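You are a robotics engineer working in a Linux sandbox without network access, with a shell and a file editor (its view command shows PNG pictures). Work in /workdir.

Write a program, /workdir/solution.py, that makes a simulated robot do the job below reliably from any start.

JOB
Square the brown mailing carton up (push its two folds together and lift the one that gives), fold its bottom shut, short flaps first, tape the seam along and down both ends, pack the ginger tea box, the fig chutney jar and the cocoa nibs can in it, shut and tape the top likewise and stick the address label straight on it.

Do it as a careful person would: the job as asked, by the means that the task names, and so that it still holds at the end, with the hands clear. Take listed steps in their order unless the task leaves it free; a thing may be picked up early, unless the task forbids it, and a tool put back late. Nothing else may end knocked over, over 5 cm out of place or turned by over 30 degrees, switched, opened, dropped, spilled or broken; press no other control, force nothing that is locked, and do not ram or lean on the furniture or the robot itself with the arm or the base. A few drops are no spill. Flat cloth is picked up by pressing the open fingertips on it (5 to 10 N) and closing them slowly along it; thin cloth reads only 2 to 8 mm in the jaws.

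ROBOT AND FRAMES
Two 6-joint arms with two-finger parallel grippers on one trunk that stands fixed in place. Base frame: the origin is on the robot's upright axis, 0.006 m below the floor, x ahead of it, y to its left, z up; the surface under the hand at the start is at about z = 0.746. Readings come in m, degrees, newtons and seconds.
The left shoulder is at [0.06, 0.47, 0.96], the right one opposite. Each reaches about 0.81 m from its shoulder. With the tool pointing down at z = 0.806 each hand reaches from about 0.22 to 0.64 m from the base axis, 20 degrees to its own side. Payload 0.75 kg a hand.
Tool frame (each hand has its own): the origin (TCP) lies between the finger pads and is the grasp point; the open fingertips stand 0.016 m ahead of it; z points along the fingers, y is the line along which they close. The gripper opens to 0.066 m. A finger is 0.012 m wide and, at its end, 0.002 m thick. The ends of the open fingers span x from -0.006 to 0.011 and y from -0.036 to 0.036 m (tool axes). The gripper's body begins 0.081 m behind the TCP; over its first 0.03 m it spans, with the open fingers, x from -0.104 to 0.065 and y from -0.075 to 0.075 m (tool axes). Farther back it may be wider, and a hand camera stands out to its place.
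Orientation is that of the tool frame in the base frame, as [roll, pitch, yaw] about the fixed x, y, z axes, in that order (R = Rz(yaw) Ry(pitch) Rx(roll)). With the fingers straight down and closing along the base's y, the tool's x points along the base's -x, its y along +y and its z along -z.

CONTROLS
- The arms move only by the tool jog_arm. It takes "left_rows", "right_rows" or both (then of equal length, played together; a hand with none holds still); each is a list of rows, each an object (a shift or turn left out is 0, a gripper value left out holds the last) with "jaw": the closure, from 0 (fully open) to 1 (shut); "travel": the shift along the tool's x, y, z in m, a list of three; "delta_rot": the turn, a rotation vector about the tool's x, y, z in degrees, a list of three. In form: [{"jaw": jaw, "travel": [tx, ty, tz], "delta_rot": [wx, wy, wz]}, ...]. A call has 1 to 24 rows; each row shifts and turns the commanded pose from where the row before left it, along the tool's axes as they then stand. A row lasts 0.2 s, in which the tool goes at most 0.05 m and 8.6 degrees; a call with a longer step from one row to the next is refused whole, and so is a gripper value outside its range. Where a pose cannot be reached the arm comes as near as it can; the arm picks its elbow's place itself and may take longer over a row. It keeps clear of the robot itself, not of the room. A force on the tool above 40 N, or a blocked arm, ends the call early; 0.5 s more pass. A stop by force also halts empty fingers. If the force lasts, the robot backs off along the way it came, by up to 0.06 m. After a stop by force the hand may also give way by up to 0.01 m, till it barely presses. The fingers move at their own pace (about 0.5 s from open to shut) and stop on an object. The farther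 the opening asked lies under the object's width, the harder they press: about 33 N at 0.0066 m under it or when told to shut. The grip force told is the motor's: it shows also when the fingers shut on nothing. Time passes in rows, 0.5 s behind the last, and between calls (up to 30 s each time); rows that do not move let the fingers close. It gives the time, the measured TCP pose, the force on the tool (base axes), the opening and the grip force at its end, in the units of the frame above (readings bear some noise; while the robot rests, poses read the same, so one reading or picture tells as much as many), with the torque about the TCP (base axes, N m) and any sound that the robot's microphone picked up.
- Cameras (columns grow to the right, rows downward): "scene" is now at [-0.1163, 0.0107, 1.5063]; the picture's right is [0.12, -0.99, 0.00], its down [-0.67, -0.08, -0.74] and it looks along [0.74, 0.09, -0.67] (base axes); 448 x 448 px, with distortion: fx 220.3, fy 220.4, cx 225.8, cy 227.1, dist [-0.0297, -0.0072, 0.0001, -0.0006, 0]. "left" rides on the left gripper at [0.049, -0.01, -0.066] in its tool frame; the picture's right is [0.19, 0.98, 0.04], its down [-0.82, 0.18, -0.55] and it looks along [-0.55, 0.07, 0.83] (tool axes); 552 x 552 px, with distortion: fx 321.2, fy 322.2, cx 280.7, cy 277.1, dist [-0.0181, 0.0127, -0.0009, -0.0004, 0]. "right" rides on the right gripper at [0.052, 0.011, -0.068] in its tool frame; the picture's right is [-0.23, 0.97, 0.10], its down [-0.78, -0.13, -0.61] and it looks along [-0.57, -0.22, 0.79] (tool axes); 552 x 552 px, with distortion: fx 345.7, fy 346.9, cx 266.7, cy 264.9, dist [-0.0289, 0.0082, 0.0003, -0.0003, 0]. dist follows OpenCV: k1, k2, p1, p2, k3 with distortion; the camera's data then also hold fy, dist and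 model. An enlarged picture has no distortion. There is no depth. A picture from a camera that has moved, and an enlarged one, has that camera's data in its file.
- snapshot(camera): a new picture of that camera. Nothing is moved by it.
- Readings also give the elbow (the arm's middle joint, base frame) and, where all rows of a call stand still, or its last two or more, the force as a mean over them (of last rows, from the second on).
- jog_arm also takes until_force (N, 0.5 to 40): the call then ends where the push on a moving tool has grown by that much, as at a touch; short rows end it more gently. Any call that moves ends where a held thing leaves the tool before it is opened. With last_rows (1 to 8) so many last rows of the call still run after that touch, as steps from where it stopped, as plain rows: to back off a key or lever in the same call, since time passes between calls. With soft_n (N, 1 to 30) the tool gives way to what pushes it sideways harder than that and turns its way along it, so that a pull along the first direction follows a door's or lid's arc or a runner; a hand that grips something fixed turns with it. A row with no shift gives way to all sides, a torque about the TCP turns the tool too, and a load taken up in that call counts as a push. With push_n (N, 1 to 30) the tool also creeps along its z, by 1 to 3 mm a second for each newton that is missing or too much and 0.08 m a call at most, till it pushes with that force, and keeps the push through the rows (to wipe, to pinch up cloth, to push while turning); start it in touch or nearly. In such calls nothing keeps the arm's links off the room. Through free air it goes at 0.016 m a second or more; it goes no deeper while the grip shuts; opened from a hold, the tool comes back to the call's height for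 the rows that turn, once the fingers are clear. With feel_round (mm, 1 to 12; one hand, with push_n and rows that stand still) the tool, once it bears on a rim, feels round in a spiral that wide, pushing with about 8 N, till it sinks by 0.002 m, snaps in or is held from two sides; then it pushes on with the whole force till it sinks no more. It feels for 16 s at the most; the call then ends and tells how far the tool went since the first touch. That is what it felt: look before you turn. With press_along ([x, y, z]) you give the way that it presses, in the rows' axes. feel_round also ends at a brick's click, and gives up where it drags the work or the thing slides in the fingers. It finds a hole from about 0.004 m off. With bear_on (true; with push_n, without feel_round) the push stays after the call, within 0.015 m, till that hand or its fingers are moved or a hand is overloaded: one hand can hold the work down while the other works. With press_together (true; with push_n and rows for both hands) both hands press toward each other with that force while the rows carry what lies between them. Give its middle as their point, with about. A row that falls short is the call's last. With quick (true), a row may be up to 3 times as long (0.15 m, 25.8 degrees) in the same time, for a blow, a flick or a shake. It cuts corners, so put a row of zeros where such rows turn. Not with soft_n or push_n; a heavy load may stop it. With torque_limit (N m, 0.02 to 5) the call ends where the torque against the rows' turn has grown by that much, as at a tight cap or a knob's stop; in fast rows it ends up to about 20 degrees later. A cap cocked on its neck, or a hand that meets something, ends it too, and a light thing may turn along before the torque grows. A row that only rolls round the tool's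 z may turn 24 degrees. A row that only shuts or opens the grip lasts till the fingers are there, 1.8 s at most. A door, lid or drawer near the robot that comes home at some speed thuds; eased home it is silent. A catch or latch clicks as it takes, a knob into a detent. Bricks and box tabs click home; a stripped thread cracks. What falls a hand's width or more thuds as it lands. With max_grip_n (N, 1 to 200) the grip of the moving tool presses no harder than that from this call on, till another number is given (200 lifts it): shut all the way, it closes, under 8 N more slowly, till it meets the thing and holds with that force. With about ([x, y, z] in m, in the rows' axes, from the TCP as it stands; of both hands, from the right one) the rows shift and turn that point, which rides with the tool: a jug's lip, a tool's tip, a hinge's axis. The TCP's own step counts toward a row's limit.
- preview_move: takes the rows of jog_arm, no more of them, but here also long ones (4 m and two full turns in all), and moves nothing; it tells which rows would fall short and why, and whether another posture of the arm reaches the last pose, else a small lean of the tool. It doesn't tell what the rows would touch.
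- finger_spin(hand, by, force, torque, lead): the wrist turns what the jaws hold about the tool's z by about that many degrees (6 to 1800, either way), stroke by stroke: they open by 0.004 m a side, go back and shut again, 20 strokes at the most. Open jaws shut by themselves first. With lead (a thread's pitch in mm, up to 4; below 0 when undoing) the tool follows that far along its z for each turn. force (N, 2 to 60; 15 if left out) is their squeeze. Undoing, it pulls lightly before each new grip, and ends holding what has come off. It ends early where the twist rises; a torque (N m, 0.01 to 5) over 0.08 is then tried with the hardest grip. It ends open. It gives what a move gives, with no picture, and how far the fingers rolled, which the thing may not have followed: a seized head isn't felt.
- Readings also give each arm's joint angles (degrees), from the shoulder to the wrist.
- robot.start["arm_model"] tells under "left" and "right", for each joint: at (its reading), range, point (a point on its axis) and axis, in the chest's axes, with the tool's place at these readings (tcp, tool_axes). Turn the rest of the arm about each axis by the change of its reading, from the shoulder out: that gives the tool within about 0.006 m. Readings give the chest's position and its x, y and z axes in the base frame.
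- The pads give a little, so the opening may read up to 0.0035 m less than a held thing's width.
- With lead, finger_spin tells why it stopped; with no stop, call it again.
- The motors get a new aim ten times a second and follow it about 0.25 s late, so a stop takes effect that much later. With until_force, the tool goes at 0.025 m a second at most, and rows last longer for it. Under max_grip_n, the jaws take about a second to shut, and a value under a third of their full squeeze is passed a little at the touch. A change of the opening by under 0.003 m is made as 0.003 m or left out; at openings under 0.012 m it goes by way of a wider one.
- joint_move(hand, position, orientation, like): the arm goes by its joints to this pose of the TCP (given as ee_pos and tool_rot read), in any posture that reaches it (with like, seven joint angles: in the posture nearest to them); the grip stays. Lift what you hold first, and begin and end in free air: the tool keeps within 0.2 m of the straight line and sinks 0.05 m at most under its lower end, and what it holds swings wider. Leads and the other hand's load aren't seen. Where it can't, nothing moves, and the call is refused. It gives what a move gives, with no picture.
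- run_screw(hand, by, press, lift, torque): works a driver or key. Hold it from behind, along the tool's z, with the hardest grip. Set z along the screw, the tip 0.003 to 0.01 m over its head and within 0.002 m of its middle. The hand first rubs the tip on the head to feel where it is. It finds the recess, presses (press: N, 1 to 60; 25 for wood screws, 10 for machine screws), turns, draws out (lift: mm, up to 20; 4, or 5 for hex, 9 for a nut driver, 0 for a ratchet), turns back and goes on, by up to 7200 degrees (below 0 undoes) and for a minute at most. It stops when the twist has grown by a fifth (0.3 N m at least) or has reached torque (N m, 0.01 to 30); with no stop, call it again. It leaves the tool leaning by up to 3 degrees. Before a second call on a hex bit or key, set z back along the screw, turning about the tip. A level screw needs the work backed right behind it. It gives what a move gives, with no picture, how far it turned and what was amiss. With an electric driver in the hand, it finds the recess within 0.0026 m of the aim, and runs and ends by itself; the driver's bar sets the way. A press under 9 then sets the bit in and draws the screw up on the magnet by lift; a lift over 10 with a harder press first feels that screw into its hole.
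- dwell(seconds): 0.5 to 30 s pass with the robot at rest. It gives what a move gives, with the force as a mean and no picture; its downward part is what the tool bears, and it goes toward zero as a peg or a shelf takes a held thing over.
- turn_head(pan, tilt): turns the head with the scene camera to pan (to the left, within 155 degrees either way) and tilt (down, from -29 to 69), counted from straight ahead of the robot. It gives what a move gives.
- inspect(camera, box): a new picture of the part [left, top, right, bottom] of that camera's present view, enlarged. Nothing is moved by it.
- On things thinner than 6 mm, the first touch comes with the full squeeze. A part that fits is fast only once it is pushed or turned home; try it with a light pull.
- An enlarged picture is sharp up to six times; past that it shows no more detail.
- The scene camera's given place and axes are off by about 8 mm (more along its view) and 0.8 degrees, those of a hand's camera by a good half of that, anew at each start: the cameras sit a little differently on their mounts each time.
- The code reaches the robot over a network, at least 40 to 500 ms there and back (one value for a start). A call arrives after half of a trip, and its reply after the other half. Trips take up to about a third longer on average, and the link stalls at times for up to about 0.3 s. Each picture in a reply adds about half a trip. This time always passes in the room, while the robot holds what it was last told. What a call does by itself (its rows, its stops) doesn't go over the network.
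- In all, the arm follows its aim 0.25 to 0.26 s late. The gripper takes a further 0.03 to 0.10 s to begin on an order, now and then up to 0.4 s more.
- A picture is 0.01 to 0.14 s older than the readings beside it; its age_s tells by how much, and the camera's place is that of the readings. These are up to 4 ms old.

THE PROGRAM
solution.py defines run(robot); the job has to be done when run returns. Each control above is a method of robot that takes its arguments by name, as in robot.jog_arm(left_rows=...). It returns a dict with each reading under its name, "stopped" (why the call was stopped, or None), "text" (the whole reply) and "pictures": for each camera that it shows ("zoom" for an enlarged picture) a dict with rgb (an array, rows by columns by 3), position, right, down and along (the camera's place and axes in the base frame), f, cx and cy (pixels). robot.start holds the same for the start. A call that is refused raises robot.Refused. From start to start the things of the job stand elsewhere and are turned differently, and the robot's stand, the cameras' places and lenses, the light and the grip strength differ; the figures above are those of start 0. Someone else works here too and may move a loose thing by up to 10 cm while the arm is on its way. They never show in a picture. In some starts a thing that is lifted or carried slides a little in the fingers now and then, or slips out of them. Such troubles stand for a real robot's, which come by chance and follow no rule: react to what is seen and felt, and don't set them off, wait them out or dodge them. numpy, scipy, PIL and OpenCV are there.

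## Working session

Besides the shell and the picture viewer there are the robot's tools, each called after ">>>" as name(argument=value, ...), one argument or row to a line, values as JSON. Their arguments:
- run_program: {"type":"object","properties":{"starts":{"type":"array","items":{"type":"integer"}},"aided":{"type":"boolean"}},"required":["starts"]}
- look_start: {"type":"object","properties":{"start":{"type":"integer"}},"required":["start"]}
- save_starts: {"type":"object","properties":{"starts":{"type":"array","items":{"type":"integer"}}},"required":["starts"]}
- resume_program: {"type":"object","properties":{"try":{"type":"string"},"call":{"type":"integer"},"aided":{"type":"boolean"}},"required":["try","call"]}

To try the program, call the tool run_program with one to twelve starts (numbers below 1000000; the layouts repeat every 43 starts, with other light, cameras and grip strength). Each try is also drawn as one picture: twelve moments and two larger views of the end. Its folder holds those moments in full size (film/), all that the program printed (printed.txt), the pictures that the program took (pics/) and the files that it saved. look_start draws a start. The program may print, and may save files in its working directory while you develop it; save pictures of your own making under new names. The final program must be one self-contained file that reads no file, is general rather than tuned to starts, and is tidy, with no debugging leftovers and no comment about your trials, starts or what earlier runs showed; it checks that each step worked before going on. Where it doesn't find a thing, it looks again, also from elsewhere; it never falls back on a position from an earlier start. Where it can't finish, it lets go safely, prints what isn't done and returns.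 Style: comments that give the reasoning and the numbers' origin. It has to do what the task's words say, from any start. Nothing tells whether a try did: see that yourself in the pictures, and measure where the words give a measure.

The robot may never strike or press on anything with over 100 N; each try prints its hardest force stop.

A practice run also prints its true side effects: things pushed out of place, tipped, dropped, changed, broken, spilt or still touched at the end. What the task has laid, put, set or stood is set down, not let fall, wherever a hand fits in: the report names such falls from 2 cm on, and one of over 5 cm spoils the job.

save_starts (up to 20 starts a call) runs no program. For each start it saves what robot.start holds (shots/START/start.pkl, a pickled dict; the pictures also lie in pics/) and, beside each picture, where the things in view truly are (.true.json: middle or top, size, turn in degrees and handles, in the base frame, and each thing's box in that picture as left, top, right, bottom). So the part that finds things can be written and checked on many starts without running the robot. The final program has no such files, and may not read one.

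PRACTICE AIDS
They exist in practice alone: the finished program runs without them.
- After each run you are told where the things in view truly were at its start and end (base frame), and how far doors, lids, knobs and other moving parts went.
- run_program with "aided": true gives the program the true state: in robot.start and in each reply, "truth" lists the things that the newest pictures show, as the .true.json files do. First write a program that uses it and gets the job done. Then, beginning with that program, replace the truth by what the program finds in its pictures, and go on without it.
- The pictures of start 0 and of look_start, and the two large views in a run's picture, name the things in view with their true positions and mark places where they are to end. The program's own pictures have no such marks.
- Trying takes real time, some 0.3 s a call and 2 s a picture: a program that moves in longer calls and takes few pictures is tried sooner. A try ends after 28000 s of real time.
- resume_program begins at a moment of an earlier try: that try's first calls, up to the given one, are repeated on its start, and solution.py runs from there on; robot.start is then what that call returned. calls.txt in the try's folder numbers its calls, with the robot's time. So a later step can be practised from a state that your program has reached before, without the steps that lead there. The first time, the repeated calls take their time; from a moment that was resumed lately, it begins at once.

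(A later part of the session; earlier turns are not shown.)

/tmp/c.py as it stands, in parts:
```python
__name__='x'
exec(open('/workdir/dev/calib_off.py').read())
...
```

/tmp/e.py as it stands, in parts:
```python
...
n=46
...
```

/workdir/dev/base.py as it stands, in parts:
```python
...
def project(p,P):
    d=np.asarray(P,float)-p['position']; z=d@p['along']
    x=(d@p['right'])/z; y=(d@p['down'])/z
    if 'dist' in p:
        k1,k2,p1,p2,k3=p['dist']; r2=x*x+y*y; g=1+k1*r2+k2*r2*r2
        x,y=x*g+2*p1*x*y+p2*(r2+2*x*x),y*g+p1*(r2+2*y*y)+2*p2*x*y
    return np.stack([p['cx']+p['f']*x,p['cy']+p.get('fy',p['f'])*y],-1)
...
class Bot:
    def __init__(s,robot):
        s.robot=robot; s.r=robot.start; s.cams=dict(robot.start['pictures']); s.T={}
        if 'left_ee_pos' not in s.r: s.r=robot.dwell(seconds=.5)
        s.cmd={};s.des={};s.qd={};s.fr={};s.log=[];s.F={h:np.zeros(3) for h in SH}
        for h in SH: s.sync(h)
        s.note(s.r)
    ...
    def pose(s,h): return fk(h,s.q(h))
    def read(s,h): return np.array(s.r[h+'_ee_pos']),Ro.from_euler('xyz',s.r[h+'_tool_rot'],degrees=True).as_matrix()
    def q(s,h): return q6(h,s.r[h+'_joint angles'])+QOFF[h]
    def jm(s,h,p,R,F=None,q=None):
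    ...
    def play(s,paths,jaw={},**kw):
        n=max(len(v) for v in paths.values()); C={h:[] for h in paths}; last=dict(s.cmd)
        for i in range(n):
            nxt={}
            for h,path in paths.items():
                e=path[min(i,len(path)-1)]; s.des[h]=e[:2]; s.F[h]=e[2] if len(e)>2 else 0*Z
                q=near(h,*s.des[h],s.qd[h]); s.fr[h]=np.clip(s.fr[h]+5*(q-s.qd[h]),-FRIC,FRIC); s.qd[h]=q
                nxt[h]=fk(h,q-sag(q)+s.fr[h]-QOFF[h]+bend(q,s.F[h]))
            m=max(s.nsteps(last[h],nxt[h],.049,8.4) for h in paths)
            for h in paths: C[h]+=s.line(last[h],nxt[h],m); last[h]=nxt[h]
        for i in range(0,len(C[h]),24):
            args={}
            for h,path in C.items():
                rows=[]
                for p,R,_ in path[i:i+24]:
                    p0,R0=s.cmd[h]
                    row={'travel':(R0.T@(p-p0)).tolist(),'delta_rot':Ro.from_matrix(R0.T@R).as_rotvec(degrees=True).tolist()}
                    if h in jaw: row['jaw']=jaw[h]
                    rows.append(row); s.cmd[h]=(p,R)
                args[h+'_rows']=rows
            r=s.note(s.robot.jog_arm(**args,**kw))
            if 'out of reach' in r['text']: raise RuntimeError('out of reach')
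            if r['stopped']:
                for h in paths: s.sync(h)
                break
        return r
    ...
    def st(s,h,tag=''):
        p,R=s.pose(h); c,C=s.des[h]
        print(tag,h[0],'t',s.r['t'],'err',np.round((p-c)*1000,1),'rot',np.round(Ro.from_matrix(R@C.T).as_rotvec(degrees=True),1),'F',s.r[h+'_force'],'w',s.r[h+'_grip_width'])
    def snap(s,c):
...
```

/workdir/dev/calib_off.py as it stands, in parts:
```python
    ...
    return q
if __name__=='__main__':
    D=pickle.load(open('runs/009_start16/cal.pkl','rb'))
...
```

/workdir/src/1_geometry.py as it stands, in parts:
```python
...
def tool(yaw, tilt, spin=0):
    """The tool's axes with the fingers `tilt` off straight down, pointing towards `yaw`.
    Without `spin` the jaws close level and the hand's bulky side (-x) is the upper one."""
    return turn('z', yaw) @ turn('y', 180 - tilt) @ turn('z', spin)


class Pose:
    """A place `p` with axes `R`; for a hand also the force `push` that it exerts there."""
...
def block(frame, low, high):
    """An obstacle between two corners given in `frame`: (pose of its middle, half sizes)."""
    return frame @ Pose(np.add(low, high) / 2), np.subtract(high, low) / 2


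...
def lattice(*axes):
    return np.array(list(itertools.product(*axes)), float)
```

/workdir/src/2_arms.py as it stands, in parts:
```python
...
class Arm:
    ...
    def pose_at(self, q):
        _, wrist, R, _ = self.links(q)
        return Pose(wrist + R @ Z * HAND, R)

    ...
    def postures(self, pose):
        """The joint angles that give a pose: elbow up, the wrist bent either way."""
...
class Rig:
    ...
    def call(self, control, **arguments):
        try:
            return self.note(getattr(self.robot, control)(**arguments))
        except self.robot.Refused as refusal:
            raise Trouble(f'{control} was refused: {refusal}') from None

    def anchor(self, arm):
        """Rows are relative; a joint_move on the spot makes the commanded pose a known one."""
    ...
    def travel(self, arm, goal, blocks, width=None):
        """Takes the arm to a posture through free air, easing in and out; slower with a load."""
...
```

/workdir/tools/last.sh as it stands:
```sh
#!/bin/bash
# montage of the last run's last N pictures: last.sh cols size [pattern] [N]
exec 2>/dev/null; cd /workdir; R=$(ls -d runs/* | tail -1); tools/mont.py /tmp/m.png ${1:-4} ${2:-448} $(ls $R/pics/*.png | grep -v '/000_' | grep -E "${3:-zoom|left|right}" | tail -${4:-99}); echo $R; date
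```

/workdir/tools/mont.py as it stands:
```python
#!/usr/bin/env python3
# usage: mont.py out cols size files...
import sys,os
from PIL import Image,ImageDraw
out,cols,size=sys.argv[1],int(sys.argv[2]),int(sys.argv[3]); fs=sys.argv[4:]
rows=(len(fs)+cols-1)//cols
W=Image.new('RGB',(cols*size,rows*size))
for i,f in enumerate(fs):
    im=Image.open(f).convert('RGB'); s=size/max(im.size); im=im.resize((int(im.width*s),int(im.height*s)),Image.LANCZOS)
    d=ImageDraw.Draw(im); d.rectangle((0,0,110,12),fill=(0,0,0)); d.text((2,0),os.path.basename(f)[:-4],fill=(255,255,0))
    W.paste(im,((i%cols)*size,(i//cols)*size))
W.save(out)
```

```bash
cd /workdir && tools/mont.py /tmp/m.png 4 448 $(for i in 0 2 5 6 9 11 16 18; do ls shots/$i/pics/*scene.png; done); cat shots/16/pics/*scene.true.json | head -c 3500
```

```text
{"time_s": 0.0, "things": [{"name": "brown mailing carton", "centre": [0.44, -0.133, 0.739], "size": [0.22, 0.101, 0.004], "yaw": -101.0, "tilt": 0, "foot_top_z": [0.737, 0.74]}, {"name": "ginger tea box", "centre": [0.271, 0.129, 0.766], "size": [0.085, 0.042, 0.057], "yaw": -34.0, "tilt": 0, "foot_top_z": [0.737, 0.794], "box": [194, 245, 222, 277]}, {"name": "brown mailing carton inside", "top": [0.396, -0.124, 0.815], "size": [0.208, 0.138], "yaw": -101.0}, {"name": "fig chutney jar", "centre": [0.41, 0.119, 0.77], "size": [0.052, 0.052, 0.066], "yaw": -80.0, "tilt": 0, "foot_top_z": [0.737, 0.803], "box": [210, 218, 225, 239]}, {"name": "cocoa nibs can", "centre": [0.339, 0.207, 0.77], "size": [0.058, 0.058, 0.067], "yaw": -114.0, "tilt": 0, "foot_top_z": [0.737, 0.803], "box": [180, 228, 199, 254]}, {"name": "address label", "centre": [0.537, 0.135, 0.812], "size": [0.076, 0.114, 0.0], "yaw": -70.0, "tilt": 0, "foot_top_z": [0.811, 0.813], "box": [206, 183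, 232, 207]}, {"name": "brown mailing carton front bottom flap", "centre": [0.352, -0.116, 0.739], "handles": [[0.33, -0.075, 0.739]], "moves": "turns", "axis": [0.19, 0.98, 0.0], "pivot": [0.39, -0.123, 0.739], "now": 0.0, "shut_open": [90.0, 0.0], "box": [250, 248, 312, 273]}, {"name": "brown mailing carton back bottom flap", "centre": [0.324, -0.263, 0.748], "handles": [[0.288, -0.293, 0.748]], "moves": "turns", "axis": [-0.19, -0.98, 0.0], "pivot": [0.362, -0.27, 0.748], "now": 0.0, "shut_open": [90.0, 0.0], "box": [293, 247, 360, 285]}, {"name": "brown mailing carton back wall", "centre": [0.412, -0.28, 0.748], "moves": "turns", "axis": [-0.98, 0.19, 0.0], "pivot": [0.391, -0.388, 0.746], "now": 178.0, "shut_open": [90.0, 0.0], "box": [295, 225, 361, 265]}, {"name": "brown mailing carton left bottom flap", "centre": [0.363, -0.082, 0.745], "handles": [[0.329, -0.1, 0.746]], "moves": "turns", "axis": [-0.19, -0.98, 0.03], "pivot": [0.4, -0.089, 0.745], "now": 0.0, "shut_open": [90.0, 0.0], "box": [250, 236, 295, 264]}, {"name": "brown mailing carton left wall", "centre": [0.446, -0.098, 0.745], "moves": "turns", "axis": [-0.98, 0.19, 0.0], "pivot": [0.432, -0.172, 0.746], "now": 2.0, "shut_open": [90.0, 0.0], "box": [255, 217, 300, 246]}, {"name": "brown mailing carton front top flap", "centre": [0.527, -0.149, 0.739], "handles": [[0.556, -0.155, 0.739]], "moves": "turns", "axis": [-0.19, -0.98, 0.0], "pivot": [0.489, -0.142, 0.739], "now": 0.0, "shut_open": [90.0, 0.0]}, {"name": "brown mailing carton back top flap", "centre": [0.499, -0.296, 0.748], "handles": [[0.528, -0.302, 0.748]], "moves": "turns", "axis": [0.19, 0.98, 0.0], "pivot": [0.461, -0.289, 0.748], "now": 0.0, "shut_open": [90.0, 0.0], "box": [302, 211, 360, 240]}, {"name": "brown mailing carton left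 top flap", "centre": [0.53, -0.114, 0.745], "handles": [[0.559, -0.12, 0.745]], "moves": "turns", "axis": [0.19, 0.98, -0.03], "pivot": [0.492, -0.107, 0.745], "now": 0.0, "shut_open": [90.0, 0.0], "box": [262, 203, 303, 226]}, {"name": "label feeder", "centre": [0.561, 0.144, 0.774], "size": [0.12, 0.118, 0.075], "yaw": -70.0, "tilt": 0, "foot_top_z": [0.737, 0.812], "box": [200, 178, 236, 214]}, {"name": "carton leaflet", "centre": [0.695, -0.222, 0.87], "size": [0.42, 0.193, 0.265], "yaw": -92.0, "tilt": 0, "foot_top_z": [0.737, 1.002], "box": [256, 120, 375, 212]}]}
```

View /tmp/m.png

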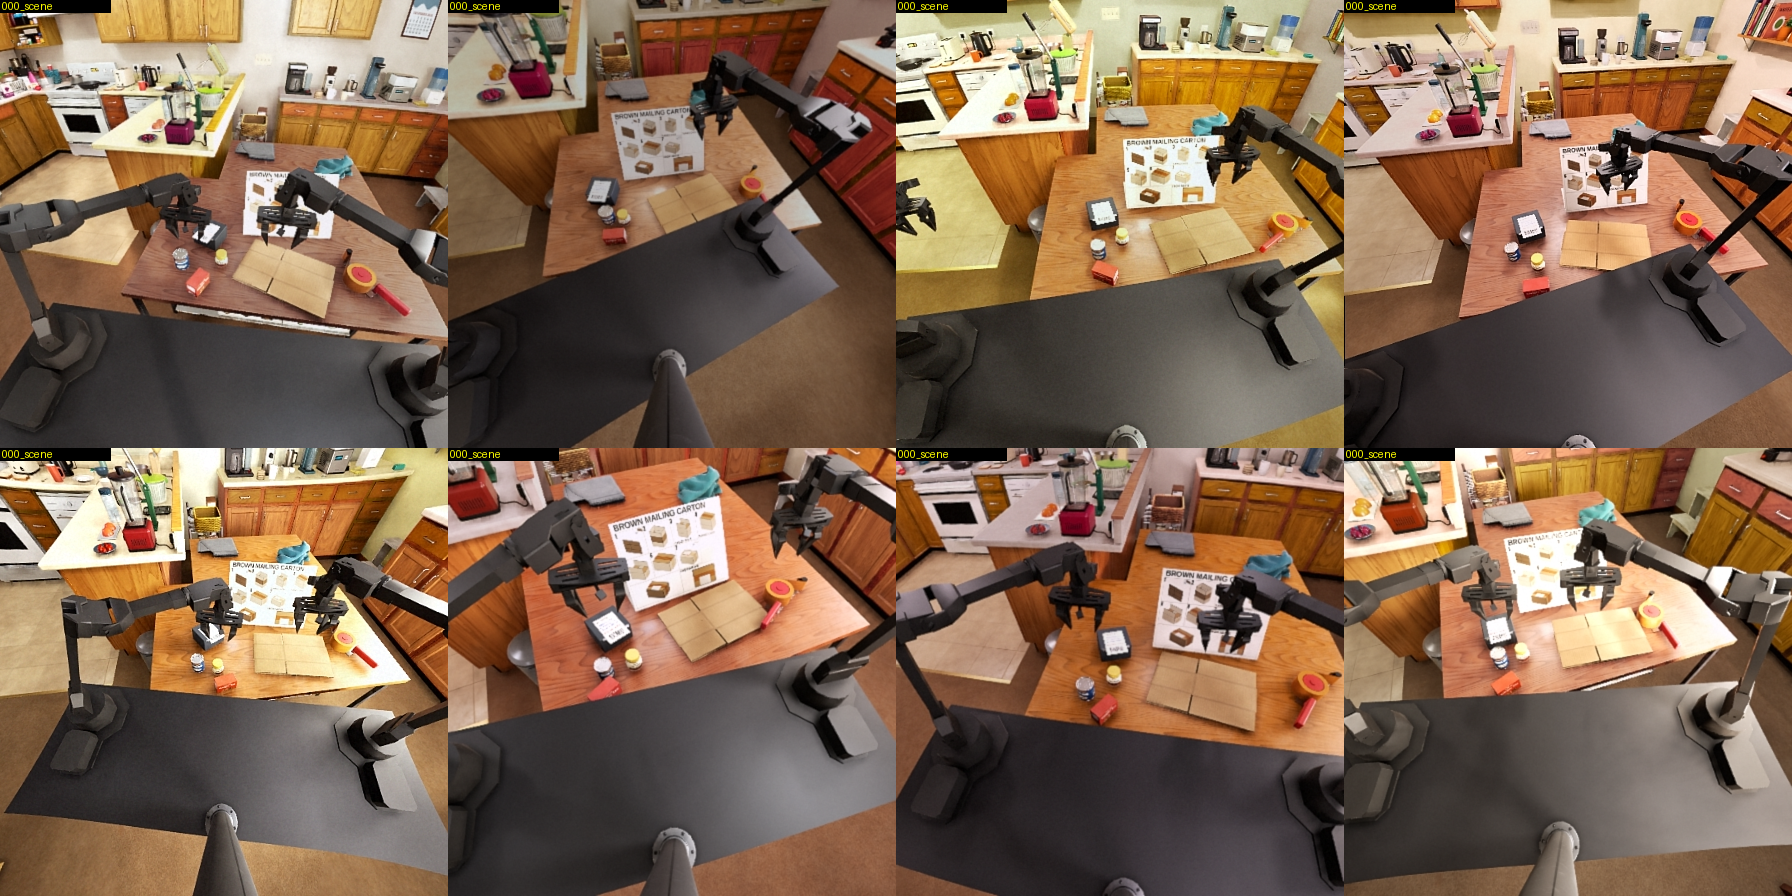

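```bash
cd /workdir && ls -la runs/009_start16/cal.pkl && cat runs/009_start16/pics/$(ls runs/009_start16/pics | grep zoom.json | head -1); echo; mv dev/base.py old/base.py; mv dev/calib_off.py old/; cp /tmp/c.py old/cal_match.py; cp /tmp/e.py old/cal_ba.py
cat > src/3_pictures.py <<'E'
# ---------------------------------------------------------------------------------- pictures

class View:
    """An undistorted picture and its camera, whose axes are right, down and along the view."""

    def __init__(self, picture, fix=Pose()):
        axes = np.column_stack([picture[name] for name in ('right', 'down', 'along')])
        self.camera = fix @ Pose(picture['position'], Rotation.from_matrix(axes).as_matrix())
        self.rgb, self.focal = picture['rgb'], picture['f']
        self.centre = vec(picture['cx'], picture['cy'])

    def project(self, points):
        local = (points - self.camera.p) @ self.camera.R
        return self.centre + self.focal * local[..., :2] / np.maximum(local[..., 2:], .01)

E
cat > dev/dev.py <<'E'

# ======================================================================== development only
import pickle, time, io, base64, sys, types
np.set_printoptions(precision=4, suppress=True, linewidth=170)
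_G = globals()
class _P(pickle.Pickler):
    def persistent_id(s, o):
        if isinstance(o, Spy): return ('robot',)
        if isinstance(o, (type, types.FunctionType)) and _G.get(o.__name__) is o and o.__module__ == Pose.__module__: return ('g', o.__name__)
def dumps(o):
    f = io.BytesIO(); _P(f, 4).dump(o); return f.getvalue()
def loads(b, robot=None):
    class U(pickle.Unpickler):
        def persistent_load(s, i): return robot if i[0] == 'robot' else _G[i[1]]
    return U(io.BytesIO(b)).load()
class Spy:
    """counts calls, keeps the truth"""
    def __init__(s, robot, n=0):
        s._r, s.n, s.start, s.Refused, s.T, s.t, s.last = robot, n, robot.start, robot.Refused, {}, 0, robot.start
        s.see(robot.start)
    def see(s, r):
        s.t = r.get('t', s.t)
        if 'left_ee_pos' in r: s.last = r
        for t in r.get('truth') or []: s.T[t['name'].replace('brown mailing ', '').replace('carton ', '')] = dict(t, n=s.n)
        for l in r['text'].split('\n'):
            if 'reach' in l or l and not l.startswith(('left', 'right', 'chest', 'head', 't:', 'taken', 'stops so')) and 'times; it has' not in l: print('   TXT', s.n, l[:160])
        return r
    def __getattr__(s, k):
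        if k.startswith('__'): raise AttributeError(k)
        def f(**kw):
            s.n += 1
            return s.see(getattr(s._r, k)(**kw))
        return f
LOG = []
_play = Rig.play
def _logged_play(s, paths, *a, **k):
    try: return _play(s, paths, *a, **k)
    finally:
        for arm in paths: LOG.append((s.robot.n, arm.side, arm.motors, arm.read, arm.slide, arm.push, arm.q - arm.offset, arm.weight, s.robot.last.get(arm.side + '_force')))
Rig.play = _logged_play
E
cat > dev/collect.py <<'E'

CAL = {'left': [(-57,7,101,32,52,117),(-70,1,145,93,48,-5),(-61,8,112,-37,36,-45),(-35,-20,144,-68,30,-71),(-56,6,123,-148,-24,-148),(2,6,137,120,-72,-153),(-34,7,104,143,-52,63)],
       'right': [(-22,7,134,59,81,11),(-1,2,116,11,58,-134),(-31,-12,143,-122,-35,-96),(40,8,98,-154,-64,-80),(55,-3,145,-117,34,-4),(40,-20,143,-18,53,81),(49,7,107,148,-80,137)]}
def run(robot):
    robot = Spy(robot); rig = Rig(robot)
    keep = BODY + [block(Pose(), (.1, -1.2, .5), (1.3, .8, .83)), block(Pose(), (.55, -.7, .7), (1, .12, 1.02))]
    park = {a: a.postures(Pose(p, tool(0, 0))) for a, p in zip(rig.arms, [(.3, .47, 1.06), (.25, -.65, 1.08)])}
    park = {a: min(v, key=lambda q: abs(q[3])) for a, v in park.items()}
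    for a in rig.arms: rig.anchor(a); rig.travel(a, park[a], keep)
    rig.call('turn_head', pan=-15, tilt=52)
    D = {'scene': rig.call('snapshot', camera='scene')['pictures']['scene'], 'tiles': [], 'over': [], 'hand': []}
    whole = View(D['scene'])
    uv = whole.project(np.vstack([lattice((.2, .75), (-.9, .38), (.74,)), [(.8, -.6, 1.0), (.8, 0, 1.0)]]))
    lo, hi = np.clip(uv.min(0), 0, 448), np.clip(uv.max(0), 0, 448); S = 84
    for v in np.linspace(lo[1], hi[1] - S, int(np.ceil((hi[1] - lo[1] - S) / (S - 14))) + 1):
        for u in np.linspace(lo[0], hi[0] - S, int(np.ceil((hi[0] - lo[0] - S) / (S - 14))) + 1):
            D['tiles'].append(rig.call('inspect', camera='scene', box=[int(u), int(v), int(u) + S, int(v) + S])['pictures']['zoom'])
    for y in (.12, -.22, -.58):
        P = vec(.42, y, .74); u, v = whole.project(P); h = int(whole.focal * .28 / ((P - whole.camera.p) @ whole.camera.R[:, 2]))
        D['over'].append(dict(rig.call('inspect', camera='scene', box=[int(u) - h, int(v) - h, int(u) + h, int(v) + h])['pictures']['zoom'], box=[int(u) - h, int(v) - h, int(u) + h, int(v) + h]))
    D['T0'] = dict(robot.T)
    for a in rig.arms:
        for q in CAL[a.side]:
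            rig.travel(a, vec(*q), keep)
            p = rig.call('inspect', camera=a.side, box=[16, 16, 536, 536])['pictures']['zoom']
            D['hand'].append((a.side, a.read, p))
        rig.travel(a, park[a], keep)
    rig.call('snapshot', camera='scene')
    D['T1'] = dict(robot.T); D['log'] = LOG
    pickle.dump(D, open('survey.pkl', 'wb')); print('t', robot.t, 'tiles', len(D['tiles']))
E
cat > tools/mk.sh <<'E'
#!/bin/bash
# mk.sh [dev script] [checkpoint]: builds solution.py; without arguments the final program
cd /workdir; python3 - "$@" <<'P'
import sys,glob,base64,zlib
s='\n\n'.join(open(f).read().strip('\n')+'\n' for f in sorted(glob.glob('src/*.py')))
if len(sys.argv)>1:
    s+=open('dev/dev.py').read()
    if len(sys.argv)>2: s+="\nSTATE=%r\n"%base64.b64encode(zlib.compress(open(sys.argv[2],'rb').read())).decode()
    s+=open(sys.argv[1]).read()
open('solution.py','w').write(s)
P
python3 -m py_compile solution.py
E
cat > tools/dry.py <<'E'
#!/usr/bin/env python3
# dry run of solution.py against a kinematic stub: dry.py [start ...]
import sys,pickle,json,numpy as np,os,glob,cv2,time
from scipy.spatial.transform import Rotation as Ro
def load(path='/workdir/solution.py'):
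    G={'__name__':'solution'}; exec(compile(open(path).read(),path,'exec'),G); G['DRY']=True; return G
def survey(st):
    f=sorted(glob.glob(f'/workdir/runs/*_start{st}/survey.pkl')); return pickle.load(open(f[-1],'rb')) if f else None
def axes(p): return np.column_stack([p['right'],p['down'],p['along']])
def Kof(p): return np.array([[p['f'],0,p['cx']],[0,p['f'],p['cy']],[0,0,1]])
class Stub:
    class Refused(Exception): pass
    def __init__(s,G,st):
        s.G=G; s.start=S=pickle.load(open(f'/workdir/shots/{st}/start.pkl','rb')); s.D=survey(st)
        s.truth=list(s.D['T0'].values()) if s.D else json.load(open(f'/workdir/shots/{st}/pics/000_scene.true.json'))['things']
        S['truth']=s.truth
        s.arm={h:G['Arm'](h) for h in('left','right')}; s.t=0; s.pics=0; s.calls=0
        s.q={h:np.delete(S[h+'_joint angles'],2)*a.mirror for h,a in s.arm.items()}; s.w={h:.066 for h in s.arm}
        s.cmd={h:a.pose_at(s.q[h]) for h,a in s.arm.items()}
        for a in s.arm.values(): a.travel_left=lambda q:9
    def reply(s,**k):
        s.calls+=1; s.t+=.3; r=dict(text='',stopped=None,t=round(s.t,1),**k)
        for h,a in s.arm.items():
            q=s.q[h]-a.lag(s.q[h],np.zeros(3)); r[h+'_joint angles']=np.insert(q*a.mirror,2,0).tolist(); r[h+'_grip_width']=s.w[h]; r[h+'_ee_pos']=a.pose_at(q).p.tolist(); r[h+'_force']=[0,0,0]
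        return r
    def set(s,h,pose,like):
        S=s.arm[h].postures(pose); s.cmd[h]=pose
        if not S: print('STUB out of reach',h,pose.p); return
        s.q[h]=min(S,key=lambda q:np.abs(q-like).max())
    def joint_move(s,hand,position,orientation,like):
        json.dumps([position,orientation,like]); s.t+=1
        s.set(hand,s.G['Pose'](position,Ro.from_euler('xyz',orientation,degrees=True).as_matrix()),np.delete(like,2)*s.arm[hand].mirror); return s.reply()
    def jog_arm(s,**kw):
        json.dumps(kw); n=set()
        for h in s.arm:
            for r in kw.get(h+'_rows',[]):
                n.add(len(kw[h+'_rows'])); t,w=np.array(r.get('travel',[0,0,0.])),np.array(r.get('delta_rot',[0,0,0.]))
                if np.linalg.norm(t)>.05 or np.linalg.norm(w)>8.6: raise s.Refused('row too long')
                s.set(h,s.cmd[h]@s.G['Pose'](t,s.G['twist'](w)),s.q[h])
                if 'jaw' in r: s.w[h]=.066*(1-r['jaw'])
        assert len(n)==1 and 1<=max(n)<=24; s.t+=.2*max(n)+.5; return s.reply()
    def dwell(s,seconds): s.t+=seconds; return s.reply()
    def turn_head(s,pan,tilt): return s.reply()
    def snapshot(s,camera):
        s.pics+=1; return s.reply(pictures={camera:s.D['scene'] if s.D and camera=='scene' else s.start['pictures'][camera]},truth=s.truth)
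    def inspect(s,camera,box):
        json.dumps(box); s.pics+=1
        if not s.D: return s.reply(pictures={'zoom':s.start['pictures']['scene']},truth=s.truth)
        if camera!='scene':
            h,q,p=min((e for e in s.D['hand'] if e[0]==camera),key=lambda e:np.abs(e[1]-s.q[camera]).max())
            r=s.reply(pictures={'zoom':p},truth=s.truth)
            if np.abs(q-s.q[camera]).max()<8: r[h+'_joint angles']=np.insert(q*s.arm[h].mirror,2,0).tolist()
            return r
        return s.reply(pictures={'zoom':synth(s.D,box)},truth=s.truth)
def synth(D,box):
    c=D['scene']; K=Kof(c); ray=lambda u,v:axes(c)@np.r_[cv2.undistortPoints(np.array([[[u,v]]],float),K,np.array(c['dist'])).ravel(),1]
    un=lambda v:v/np.linalg.norm(v); l,t,r,b=box; a=un(ray((l+r)/2,(t+b)/2)); x=un(np.cross(c['down'],a)); y=np.cross(a,x)
    half=max(np.tan(np.arccos(un(ray(*e))@a)) for e in((l,(t+b)/2),(r,(t+b)/2),((l+r)/2,t),((l+r)/2,b)))
    p=dict(position=c['position'],right=x,down=y,along=a,f=224/half,cx=223.5,cy=223.5)
    out=np.zeros((448,448,3),np.uint8)
    for q in [c]+D['over']+sorted(D['tiles'],key=lambda q:q['along']@a):
        H=Kof(p)@axes(p).T@axes(q)@np.linalg.inv(Kof(q)); k=q['f']/p['f']
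        im=cv2.GaussianBlur(q['rgb'],(0,0),.45*k) if k>1.5 else q['rgb']
        m=cv2.warpPerspective(np.pad(np.ones((444,444),np.uint8),2),H,(448,448),flags=cv2.INTER_NEAREST)>0
        if m.any(): out[m]=cv2.warpPerspective(im,H,(448,448),flags=cv2.INTER_CUBIC)[m]
    return dict(p,rgb=out)
if __name__=='__main__':
    os.makedirs('/tmp/dry',exist_ok=True); os.chdir('/tmp/dry')
    for st in sys.argv[1:] or ['16']:
        G=load(); R=Stub(G,st); t=time.time(); G['run'](R); print(f'== dry {st}: {R.calls} calls, {R.pics} pics, sim {R.t:.0f} s, cpu {time.time()-t:.0f} s',flush=True)
E
tools/mk.sh dev/collect.py && tools/dry.py 16 2 5 6
```

```text
-rw-r--r-- 1 agent agent 53640266 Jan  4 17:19 runs/009_start16/cal.pkl
{"position": [-0.1282, -0.0213, 1.4913], "right": [-0.26, -0.9656, 0.0], "down": [-0.7603, 0.2048, -0.6164], "along": [0.5952, -0.1603, -0.7874], "f": 963.6, "cx": 565.9, "cy": 136.3, "age_s": 0.029}
t 150.2 tiles 20
== dry 16: 72 calls, 39 pics, sim 150 s, cpu 0 s
t 145.2 tiles 12
== dry 2: 64 calls, 31 pics, sim 145 s, cpu 0 s
t 146.3 tiles 15
== dry 5: 67 calls, 34 pics, sim 146 s, cpu 0 s
t 146.7 tiles 15
== dry 6: 67 calls, 34 pics, sim 147 s, cpu 0 s
```

>>> run_program(
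  starts=[16,2],
  aided=true,
)

```text
start 16: the program ran to its end; ended at 154 s after 76 calls; force stops 0; side effects: none; picture: runs/049_start16/film.png
truly, at the start (base frame, m): brown mailing carton middle [0.44, -0.133, 0.739], turned -101.0 degrees; ginger tea box middle [0.271, 0.129, 0.766], turned -34.0 degrees; brown mailing carton inside top [0.396, -0.124, 0.815], turned -101.0 degrees; fig chutney jar middle [0.41, 0.119, 0.77], turned -80.0 degrees; cocoa nibs can middle [0.339, 0.207, 0.77], turned -114.0 degrees; address label middle [0.537, 0.135, 0.812], turned -70.0 degrees; brown mailing carton front bottom flap middle [0.352, -0.116, 0.739], turned to 0.0 degrees (shut 90.0, open 0.0); brown mailing carton back bottom flap middle [0.324, -0.263, 0.748], turned to 0.0 degrees (shut 90.0, open 0.0); brown mailing carton back wall middle [0.412, -0.28, 0.748], turned to 178.0 degrees (shut 90.0, open 0.0); brown mailing carton left bottom flap middle [0.363, -0.082, 0.745], turned to 0.0 degrees (shut 90.0, open 0.0); brown mailing carton left wall middle [0.446, -0.098, 0.745], turned to 2.0 degrees (shut 90.0, open 0.0); brown mailing carton front top flap middle [0.527, -0.149, 0.739], turned to 0.0 degrees (shut 90.0, open 0.0); brown mailing carton back top flap middle [0.499, -0.296, 0.748], turned to 0.0 degrees (shut 90.0, open 0.0); brown mailing carton left top flap middle [0.53, -0.114, 0.745], turned to 0.0 degrees (shut 90.0, open 0.0); label feeder middle [0.561, 0.144, 0.774], turned -70.0 degrees; carton leaflet middle [0.695, -0.222, 0.87], turned -92.0 degrees
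truly, at the end (base frame, m): brown mailing carton middle [0.44, -0.133, 0.739], turned -101.0 degrees; ginger tea box middle [0.271, 0.129, 0.766], turned -34.0 degrees; brown mailing carton inside top [0.396, -0.124, 0.815], turned -101.0 degrees; fig chutney jar middle [0.41, 0.119, 0.77], turned -80.0 degrees; cocoa nibs can middle [0.339, 0.207, 0.77], turned -114.0 degrees; address label middle [0.537, 0.135, 0.812], turned -70.0 degrees; red tape gun middle [0.431, -0.574, 0.766], turned -35.0 degrees
truly, parts that move: brown mailing carton front bottom flap turns from 90 (shut) to 0 (open) degrees: 0 at the start, 0 to 0 on the way, 0 at the end; brown mailing carton back bottom flap turns from 90 (shut) to 0 (open) degrees: 0 at the start, 0 to 0 on the way, 0 at the end; brown mailing carton back wall turns from 90 (shut) to 0 (open) degrees: 178 at the start, 178 to 178 on the way, 178 at the end; brown mailing carton left bottom flap turns from 90 (shut) to 0 (open) degrees: 0 at the start, 0 to 0 on the way, 0 at the end; brown mailing carton left wall turns from 90 (shut) to 0 (open) degrees: 2 at the start, 2 to 2 on the way, 2 at the end; brown mailing carton front top flap turns from 90 (shut) to 0 (open) degrees: 0 at the start, 0 to 0 on the way, 0 at the end; brown mailing carton back top flap turns from 90 (shut) to 0 (open) degrees: 0 at the start, 0 to 0 on the way, 0 at the end; brown mailing carton left top flap turns from 90 (shut) to 0 (open) degrees: 0 at the start, 0 to 0 on the way, 0 at the end
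t 153.5 tiles 24

start 2: the program ran to its end; ended at 146 s after 64 calls; force stops 0; side effects: none; picture: runs/049_start2/film.png
truly, at the start (base frame, m): ginger tea box middle [0.279, 0.022, 0.778], turned 71.0 degrees; brown mailing carton inside top [0.269, -0.286, 0.825], turned -88.0 degrees; fig chutney jar middle [0.354, -0.038, 0.78], turned -92.0 degrees; cocoa nibs can middle [0.392, 0.022, 0.782], turned -105.0 degrees; address label middle [0.505, 0.017, 0.822], turned -119.0 degrees; brown mailing carton back wall middle [0.317, -0.435, 0.758], turned to 178.0 degrees (shut 90.0, open 0.0); brown mailing carton back top flap middle [0.406, -0.433, 0.758], turned to 0.0 degrees (shut 90.0, open 0.0); brown mailing carton back bottom flap middle [0.229, -0.437, 0.758], turned to 0.0 degrees (shut 90.0, open 0.0); brown mailing carton front top flap middle [0.402, -0.283, 0.749], turned to 0.0 degrees (shut 90.0, open 0.0); brown mailing carton left wall middle [0.312, -0.25, 0.755], turned to 2.0 degrees (shut 90.0, open 0.0); brown mailing carton left top flap middle [0.397, -0.248, 0.755], turned to 0.0 degrees (shut 90.0, open 0.0); carton leaflet middle [0.634, -0.341, 0.88], turned -104.0 degrees; brown mailing carton left bottom flap middle [0.227, -0.252, 0.755], turned to 0.0 degrees (shut 90.0, open 0.0); red tape gun middle [0.235, -0.655, 0.776], turned -14.0 degrees
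truly, at the end (base frame, m): ginger tea box middle [0.279, 0.022, 0.778], turned 71.0 degrees; brown mailing carton inside top [0.269, -0.286, 0.825], turned -88.0 degrees; fig chutney jar middle [0.354, -0.038, 0.78], turned -92.0 degrees; cocoa nibs can middle [0.392, 0.022, 0.782], turned -105.0 degrees; address label middle [0.505, 0.017, 0.822], turned -119.0 degrees; red tape gun middle [0.235, -0.655, 0.776], turned -14.0 degrees; brown mailing carton right bottom flap middle [0.233, -0.472, 0.751], turned to -0.0 degrees (shut 90.0, open 0.0); brown mailing carton right wall middle [0.318, -0.47, 0.751], turned to 2.0 degrees (shut 90.0, open 0.0); brown mailing carton back bottom flap middle [0.229, -0.437, 0.758], turned to 0.0 degrees (shut 90.0, open 0.0); brown mailing carton back wall middle [0.317, -0.435, 0.758], turned to 178.0 degrees (shut 90.0, open 0.0); brown mailing carton back top flap middle [0.406, -0.433, 0.758], turned to 0.0 degrees (shut 90.0, open 0.0)
truly, parts that move: brown mailing carton back wall turns from 90 (shut) to 0 (open) degrees: 178 at the start, 178 to 178 on the way, 178 at the end; brown mailing carton back top flap turns from 90 (shut) to 0 (open) degrees: 0 at the start, 0 to 0 on the way, 0 at the end; brown mailing carton back bottom flap turns from 90 (shut) to 0 (open) degrees: 0 at the start, 0 to 0 on the way, 0 at the end; brown mailing carton front top flap turns from 90 (shut) to 0 (open) degrees: 0 at the start, 0 to 0 on the way, 0 at the end; brown mailing carton left wall turns from 90 (shut) to 0 (open) degrees: 2 at the start, 2 to 2 on the way, 2 at the end; brown mailing carton left top flap turns from 90 (shut) to 0 (open) degrees: 0 at the start, 0 to 0 on the way, 0 at the end; brown mailing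 carton left bottom flap turns from 90 (shut) to 0 (open) degrees: 0 at the start, 0 to 0 on the way, 0 at the end; brown mailing carton front bottom flap turns from 90 (shut) to 0 (open) degrees: 0 at the start, 0 to 0 on the way, 0 at the end
t 145.3 tiles 12
```

```bash
cd /workdir && tools/last.sh 8 240 'zoom|scene' 40
```

```text
runs/049_start2
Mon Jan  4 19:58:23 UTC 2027
```

View /tmp/m.png

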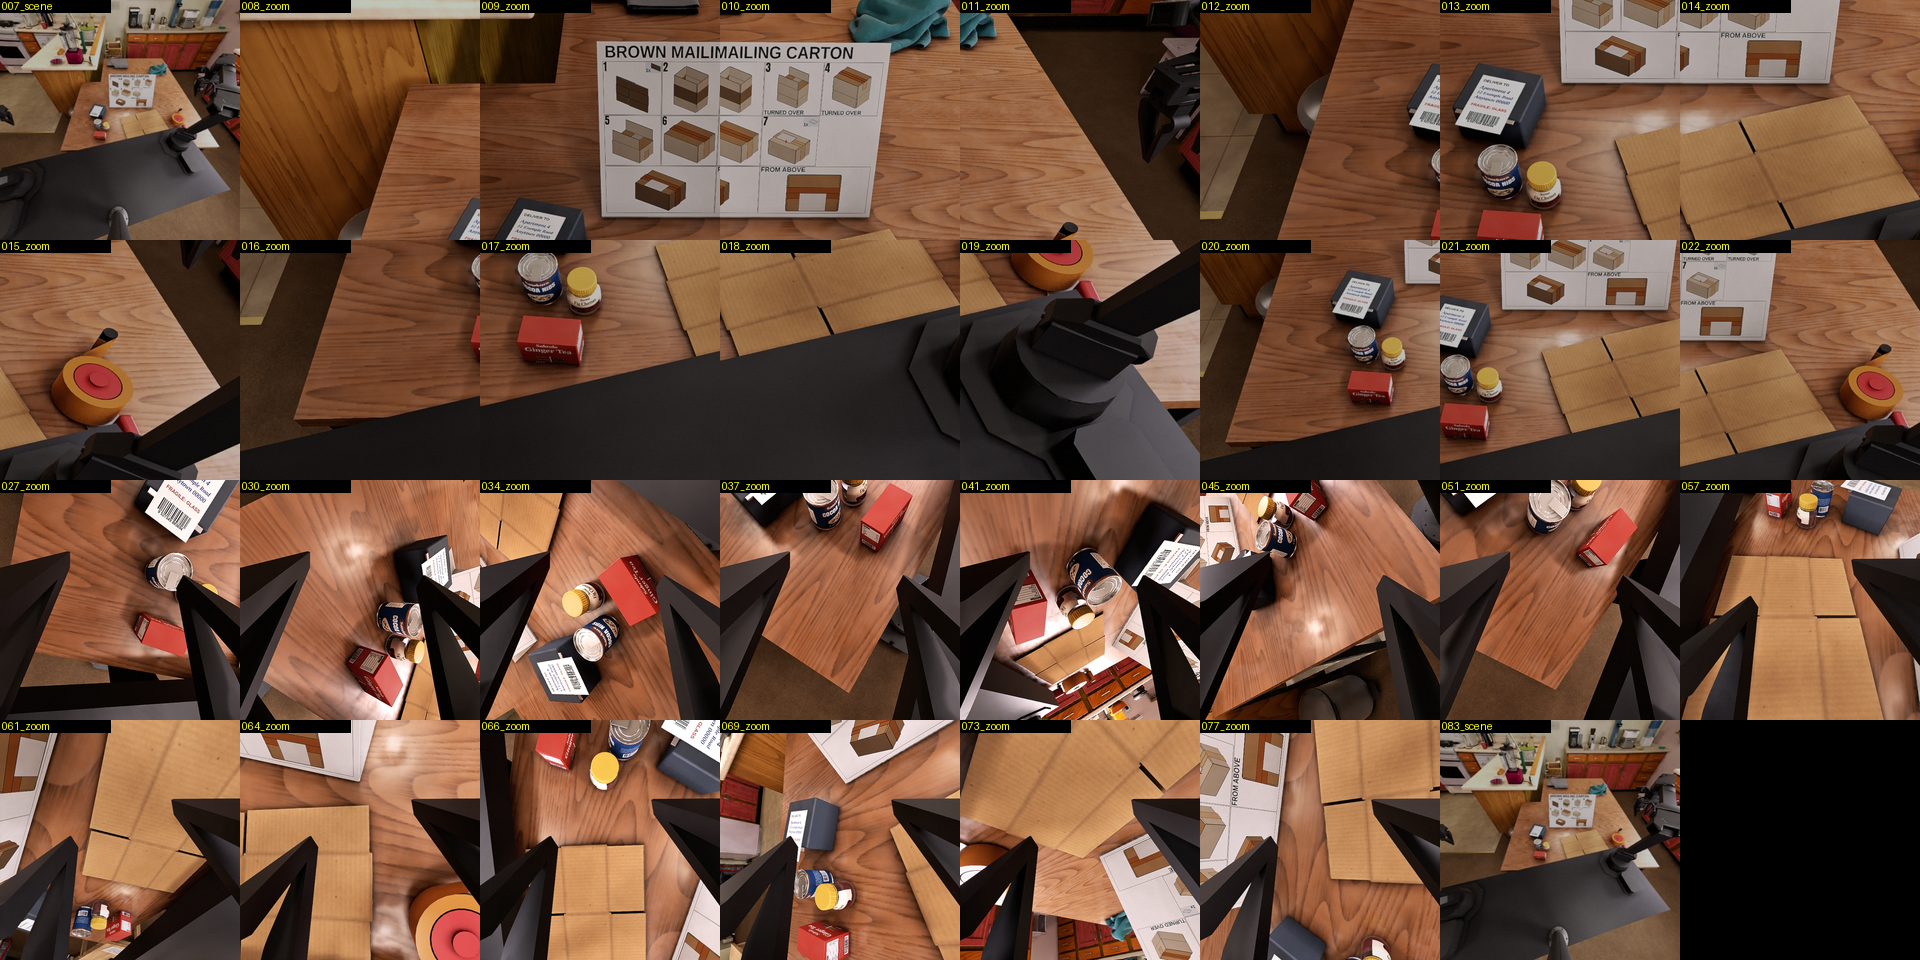

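>>> save_starts(
  starts=[43,44,45,46,47,48,49,50,51,52,53,54,55,56,57,58,59,60,61,62],
)

```text
shots/43: start.pkl, pics/000_scene.true.json, pics/000_right.true.json, pics/000_left.true.json
shots/44: start.pkl, pics/000_scene.true.json, pics/000_right.true.json, pics/000_left.true.json
shots/45: start.pkl, pics/000_scene.true.json, pics/000_right.true.json, pics/000_left.true.json
shots/46: start.pkl, pics/000_scene.true.json, pics/000_right.true.json, pics/000_left.true.json
shots/47: start.pkl, pics/000_scene.true.json, pics/000_right.true.json, pics/000_left.true.json
shots/48: start.pkl, pics/000_scene.true.json, pics/000_right.true.json, pics/000_left.true.json
shots/49: start.pkl, pics/000_scene.true.json, pics/000_right.true.json, pics/000_left.true.json
shots/50: start.pkl, pics/000_scene.true.json, pics/000_right.true.json, pics/000_left.true.json
shots/51: start.pkl, pics/000_scene.true.json, pics/000_right.true.json, pics/000_left.true.json
shots/52: start.pkl, pics/000_scene.true.json, pics/000_right.true.json, pics/000_left.true.json
shots/53: start.pkl, pics/000_scene.true.json, pics/000_right.true.json, pics/000_left.true.json
shots/54: start.pkl, pics/000_scene.true.json, pics/000_right.true.json, pics/000_left.true.json
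shots/55: start.pkl, pics/000_scene.true.json, pics/000_right.true.json, pics/000_left.true.json
shots/56: start.pkl, pics/000_scene.true.json, pics/000_right.true.json, pics/000_left.true.json
shots/57: start.pkl, pics/000_scene.true.json, pics/000_right.true.json, pics/000_left.true.json
shots/58: start.pkl, pics/000_scene.true.json, pics/000_right.true.json, pics/000_left.true.json
shots/59: start.pkl, pics/000_scene.true.json, pics/000_right.true.json, pics/000_left.true.json
shots/60: start.pkl, pics/000_scene.true.json, pics/000_right.true.json, pics/000_left.true.json
shots/61: start.pkl, pics/000_scene.true.json, pics/000_right.true.json, pics/000_left.true.json
shots/62: start.pkl, pics/000_scene.true.json, pics/000_right.true.json, pics/000_left.true.json
```

>>> save_starts(
  starts=[86,87,88,89,90,91,92,93,94,95,96,97,98,99,100,101,102,103,104,105],
)

```text
shots/86: start.pkl, pics/000_scene.true.json, pics/000_right.true.json, pics/000_left.true.json
shots/87: start.pkl, pics/000_scene.true.json, pics/000_right.true.json, pics/000_left.true.json
shots/88: start.pkl, pics/000_scene.true.json, pics/000_right.true.json, pics/000_left.true.json
shots/89: start.pkl, pics/000_scene.true.json, pics/000_right.true.json, pics/000_left.true.json
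shots/90: start.pkl, pics/000_scene.true.json, pics/000_right.true.json, pics/000_left.true.json
shots/91: start.pkl, pics/000_scene.true.json, pics/000_right.true.json, pics/000_left.true.json
shots/92: start.pkl, pics/000_scene.true.json, pics/000_right.true.json, pics/000_left.true.json
shots/93: start.pkl, pics/000_scene.true.json, pics/000_right.true.json, pics/000_left.true.json
shots/94: start.pkl, pics/000_scene.true.json, pics/000_right.true.json, pics/000_left.true.json
shots/95: start.pkl, pics/000_scene.true.json, pics/000_right.true.json, pics/000_left.true.json
shots/96: start.pkl, pics/000_scene.true.json, pics/000_right.true.json, pics/000_left.true.json
shots/97: start.pkl, pics/000_scene.true.json, pics/000_right.true.json, pics/000_left.true.json
shots/98: start.pkl, pics/000_scene.true.json, pics/000_right.true.json, pics/000_left.true.json
shots/99: start.pkl, pics/000_scene.true.json, pics/000_right.true.json, pics/000_left.true.json
shots/100: start.pkl, pics/000_scene.true.json, pics/000_right.true.json, pics/000_left.true.json
shots/101: start.pkl, pics/000_scene.true.json, pics/000_right.true.json, pics/000_left.true.json
shots/102: start.pkl, pics/000_scene.true.json, pics/000_right.true.json, pics/000_left.true.json
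shots/103: start.pkl, pics/000_scene.true.json, pics/000_right.true.json, pics/000_left.true.json
shots/104: start.pkl, pics/000_scene.true.json, pics/000_right.true.json, pics/000_left.true.json
shots/105: start.pkl, pics/000_scene.true.json, pics/000_right.true.json, pics/000_left.true.json
```

```bash
cd /workdir && cat > /tmp/col.py <<'E'
import pickle,json,glob,numpy as np,cv2,os
exec(open('/workdir/old/base.py').read())
rows=[];crops=[]
for st in sorted(int(os.path.basename(d)) for d in glob.glob('shots/*')):
    S=pickle.load(open(f'shots/{st}/start.pkl','rb')); p=S['pictures']['scene']
    G=np.stack([*np.meshgrid(np.linspace(.72,.12,110),np.linspace(.3,-.85,210),indexing='ij'),np.full((110,210),.76)],-1)
    uv=project(p,G).astype(np.float32); im=cv2.remap(p['rgb'],uv[...,0],uv[...,1],1); cv2.putText(im,str(st),(2,106),0,.4,(255,255,0)); crops.append(im)
    T={t['name']:t for t in json.load(open(f'shots/{st}/pics/000_scene.true.json'))['things']}
    if st%43 in(2,16): print(st,[(k[:6],t['centre'],t['size'],t['yaw']) for k,t in T.items() if k[:3] in('gin','fig','coc')])
cv2.imwrite('/tmp/m.png',np.vstack([np.hstack(crops[i:i+10]) for i in range(0,60,10)])[...,::-1])
E
python3 /tmp/col.py
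```

```text
2 [('ginger', [0.279, 0.022, 0.778], [0.084, 0.043, 0.063], 71.0), ('fig ch', [0.354, -0.038, 0.78], [0.052, 0.052, 0.066], -92.0), ('cocoa ', [0.392, 0.022, 0.782], [0.058, 0.058, 0.069], -105.0)]
16 [('ginger', [0.271, 0.129, 0.766], [0.085, 0.042, 0.057], -34.0), ('fig ch', [0.41, 0.119, 0.77], [0.052, 0.052, 0.066], -80.0), ('cocoa ', [0.339, 0.207, 0.77], [0.058, 0.058, 0.067], -114.0)]
45 [('ginger', [0.279, 0.022, 0.778], [0.084, 0.043, 0.063], 71.0), ('fig ch', [0.354, -0.038, 0.78], [0.052, 0.052, 0.066], -92.0), ('cocoa ', [0.392, 0.022, 0.782], [0.058, 0.058, 0.069], -105.0)]
59 [('ginger', [0.271, 0.129, 0.766], [0.085, 0.042, 0.057], -34.0), ('fig ch', [0.41, 0.12, 0.77], [0.052, 0.052, 0.066], -80.0), ('cocoa ', [0.339, 0.208, 0.77], [0.058, 0.058, 0.067], -114.0)]
88 [('ginger', [0.279, 0.022, 0.778], [0.084, 0.043, 0.063], 71.0), ('fig ch', [0.354, -0.038, 0.78], [0.052, 0.052, 0.066], -92.0), ('cocoa ', [0.392, 0.022, 0.782], [0.058, 0.058, 0.069], -105.0)]
102 [('ginger', [0.271, 0.129, 0.766], [0.085, 0.042, 0.057], -34.0), ('fig ch', [0.41, 0.12, 0.77], [0.052, 0.052, 0.066], -80.0), ('cocoa ', [0.339, 0.208, 0.77], [0.058, 0.058, 0.067], -114.0)]
```

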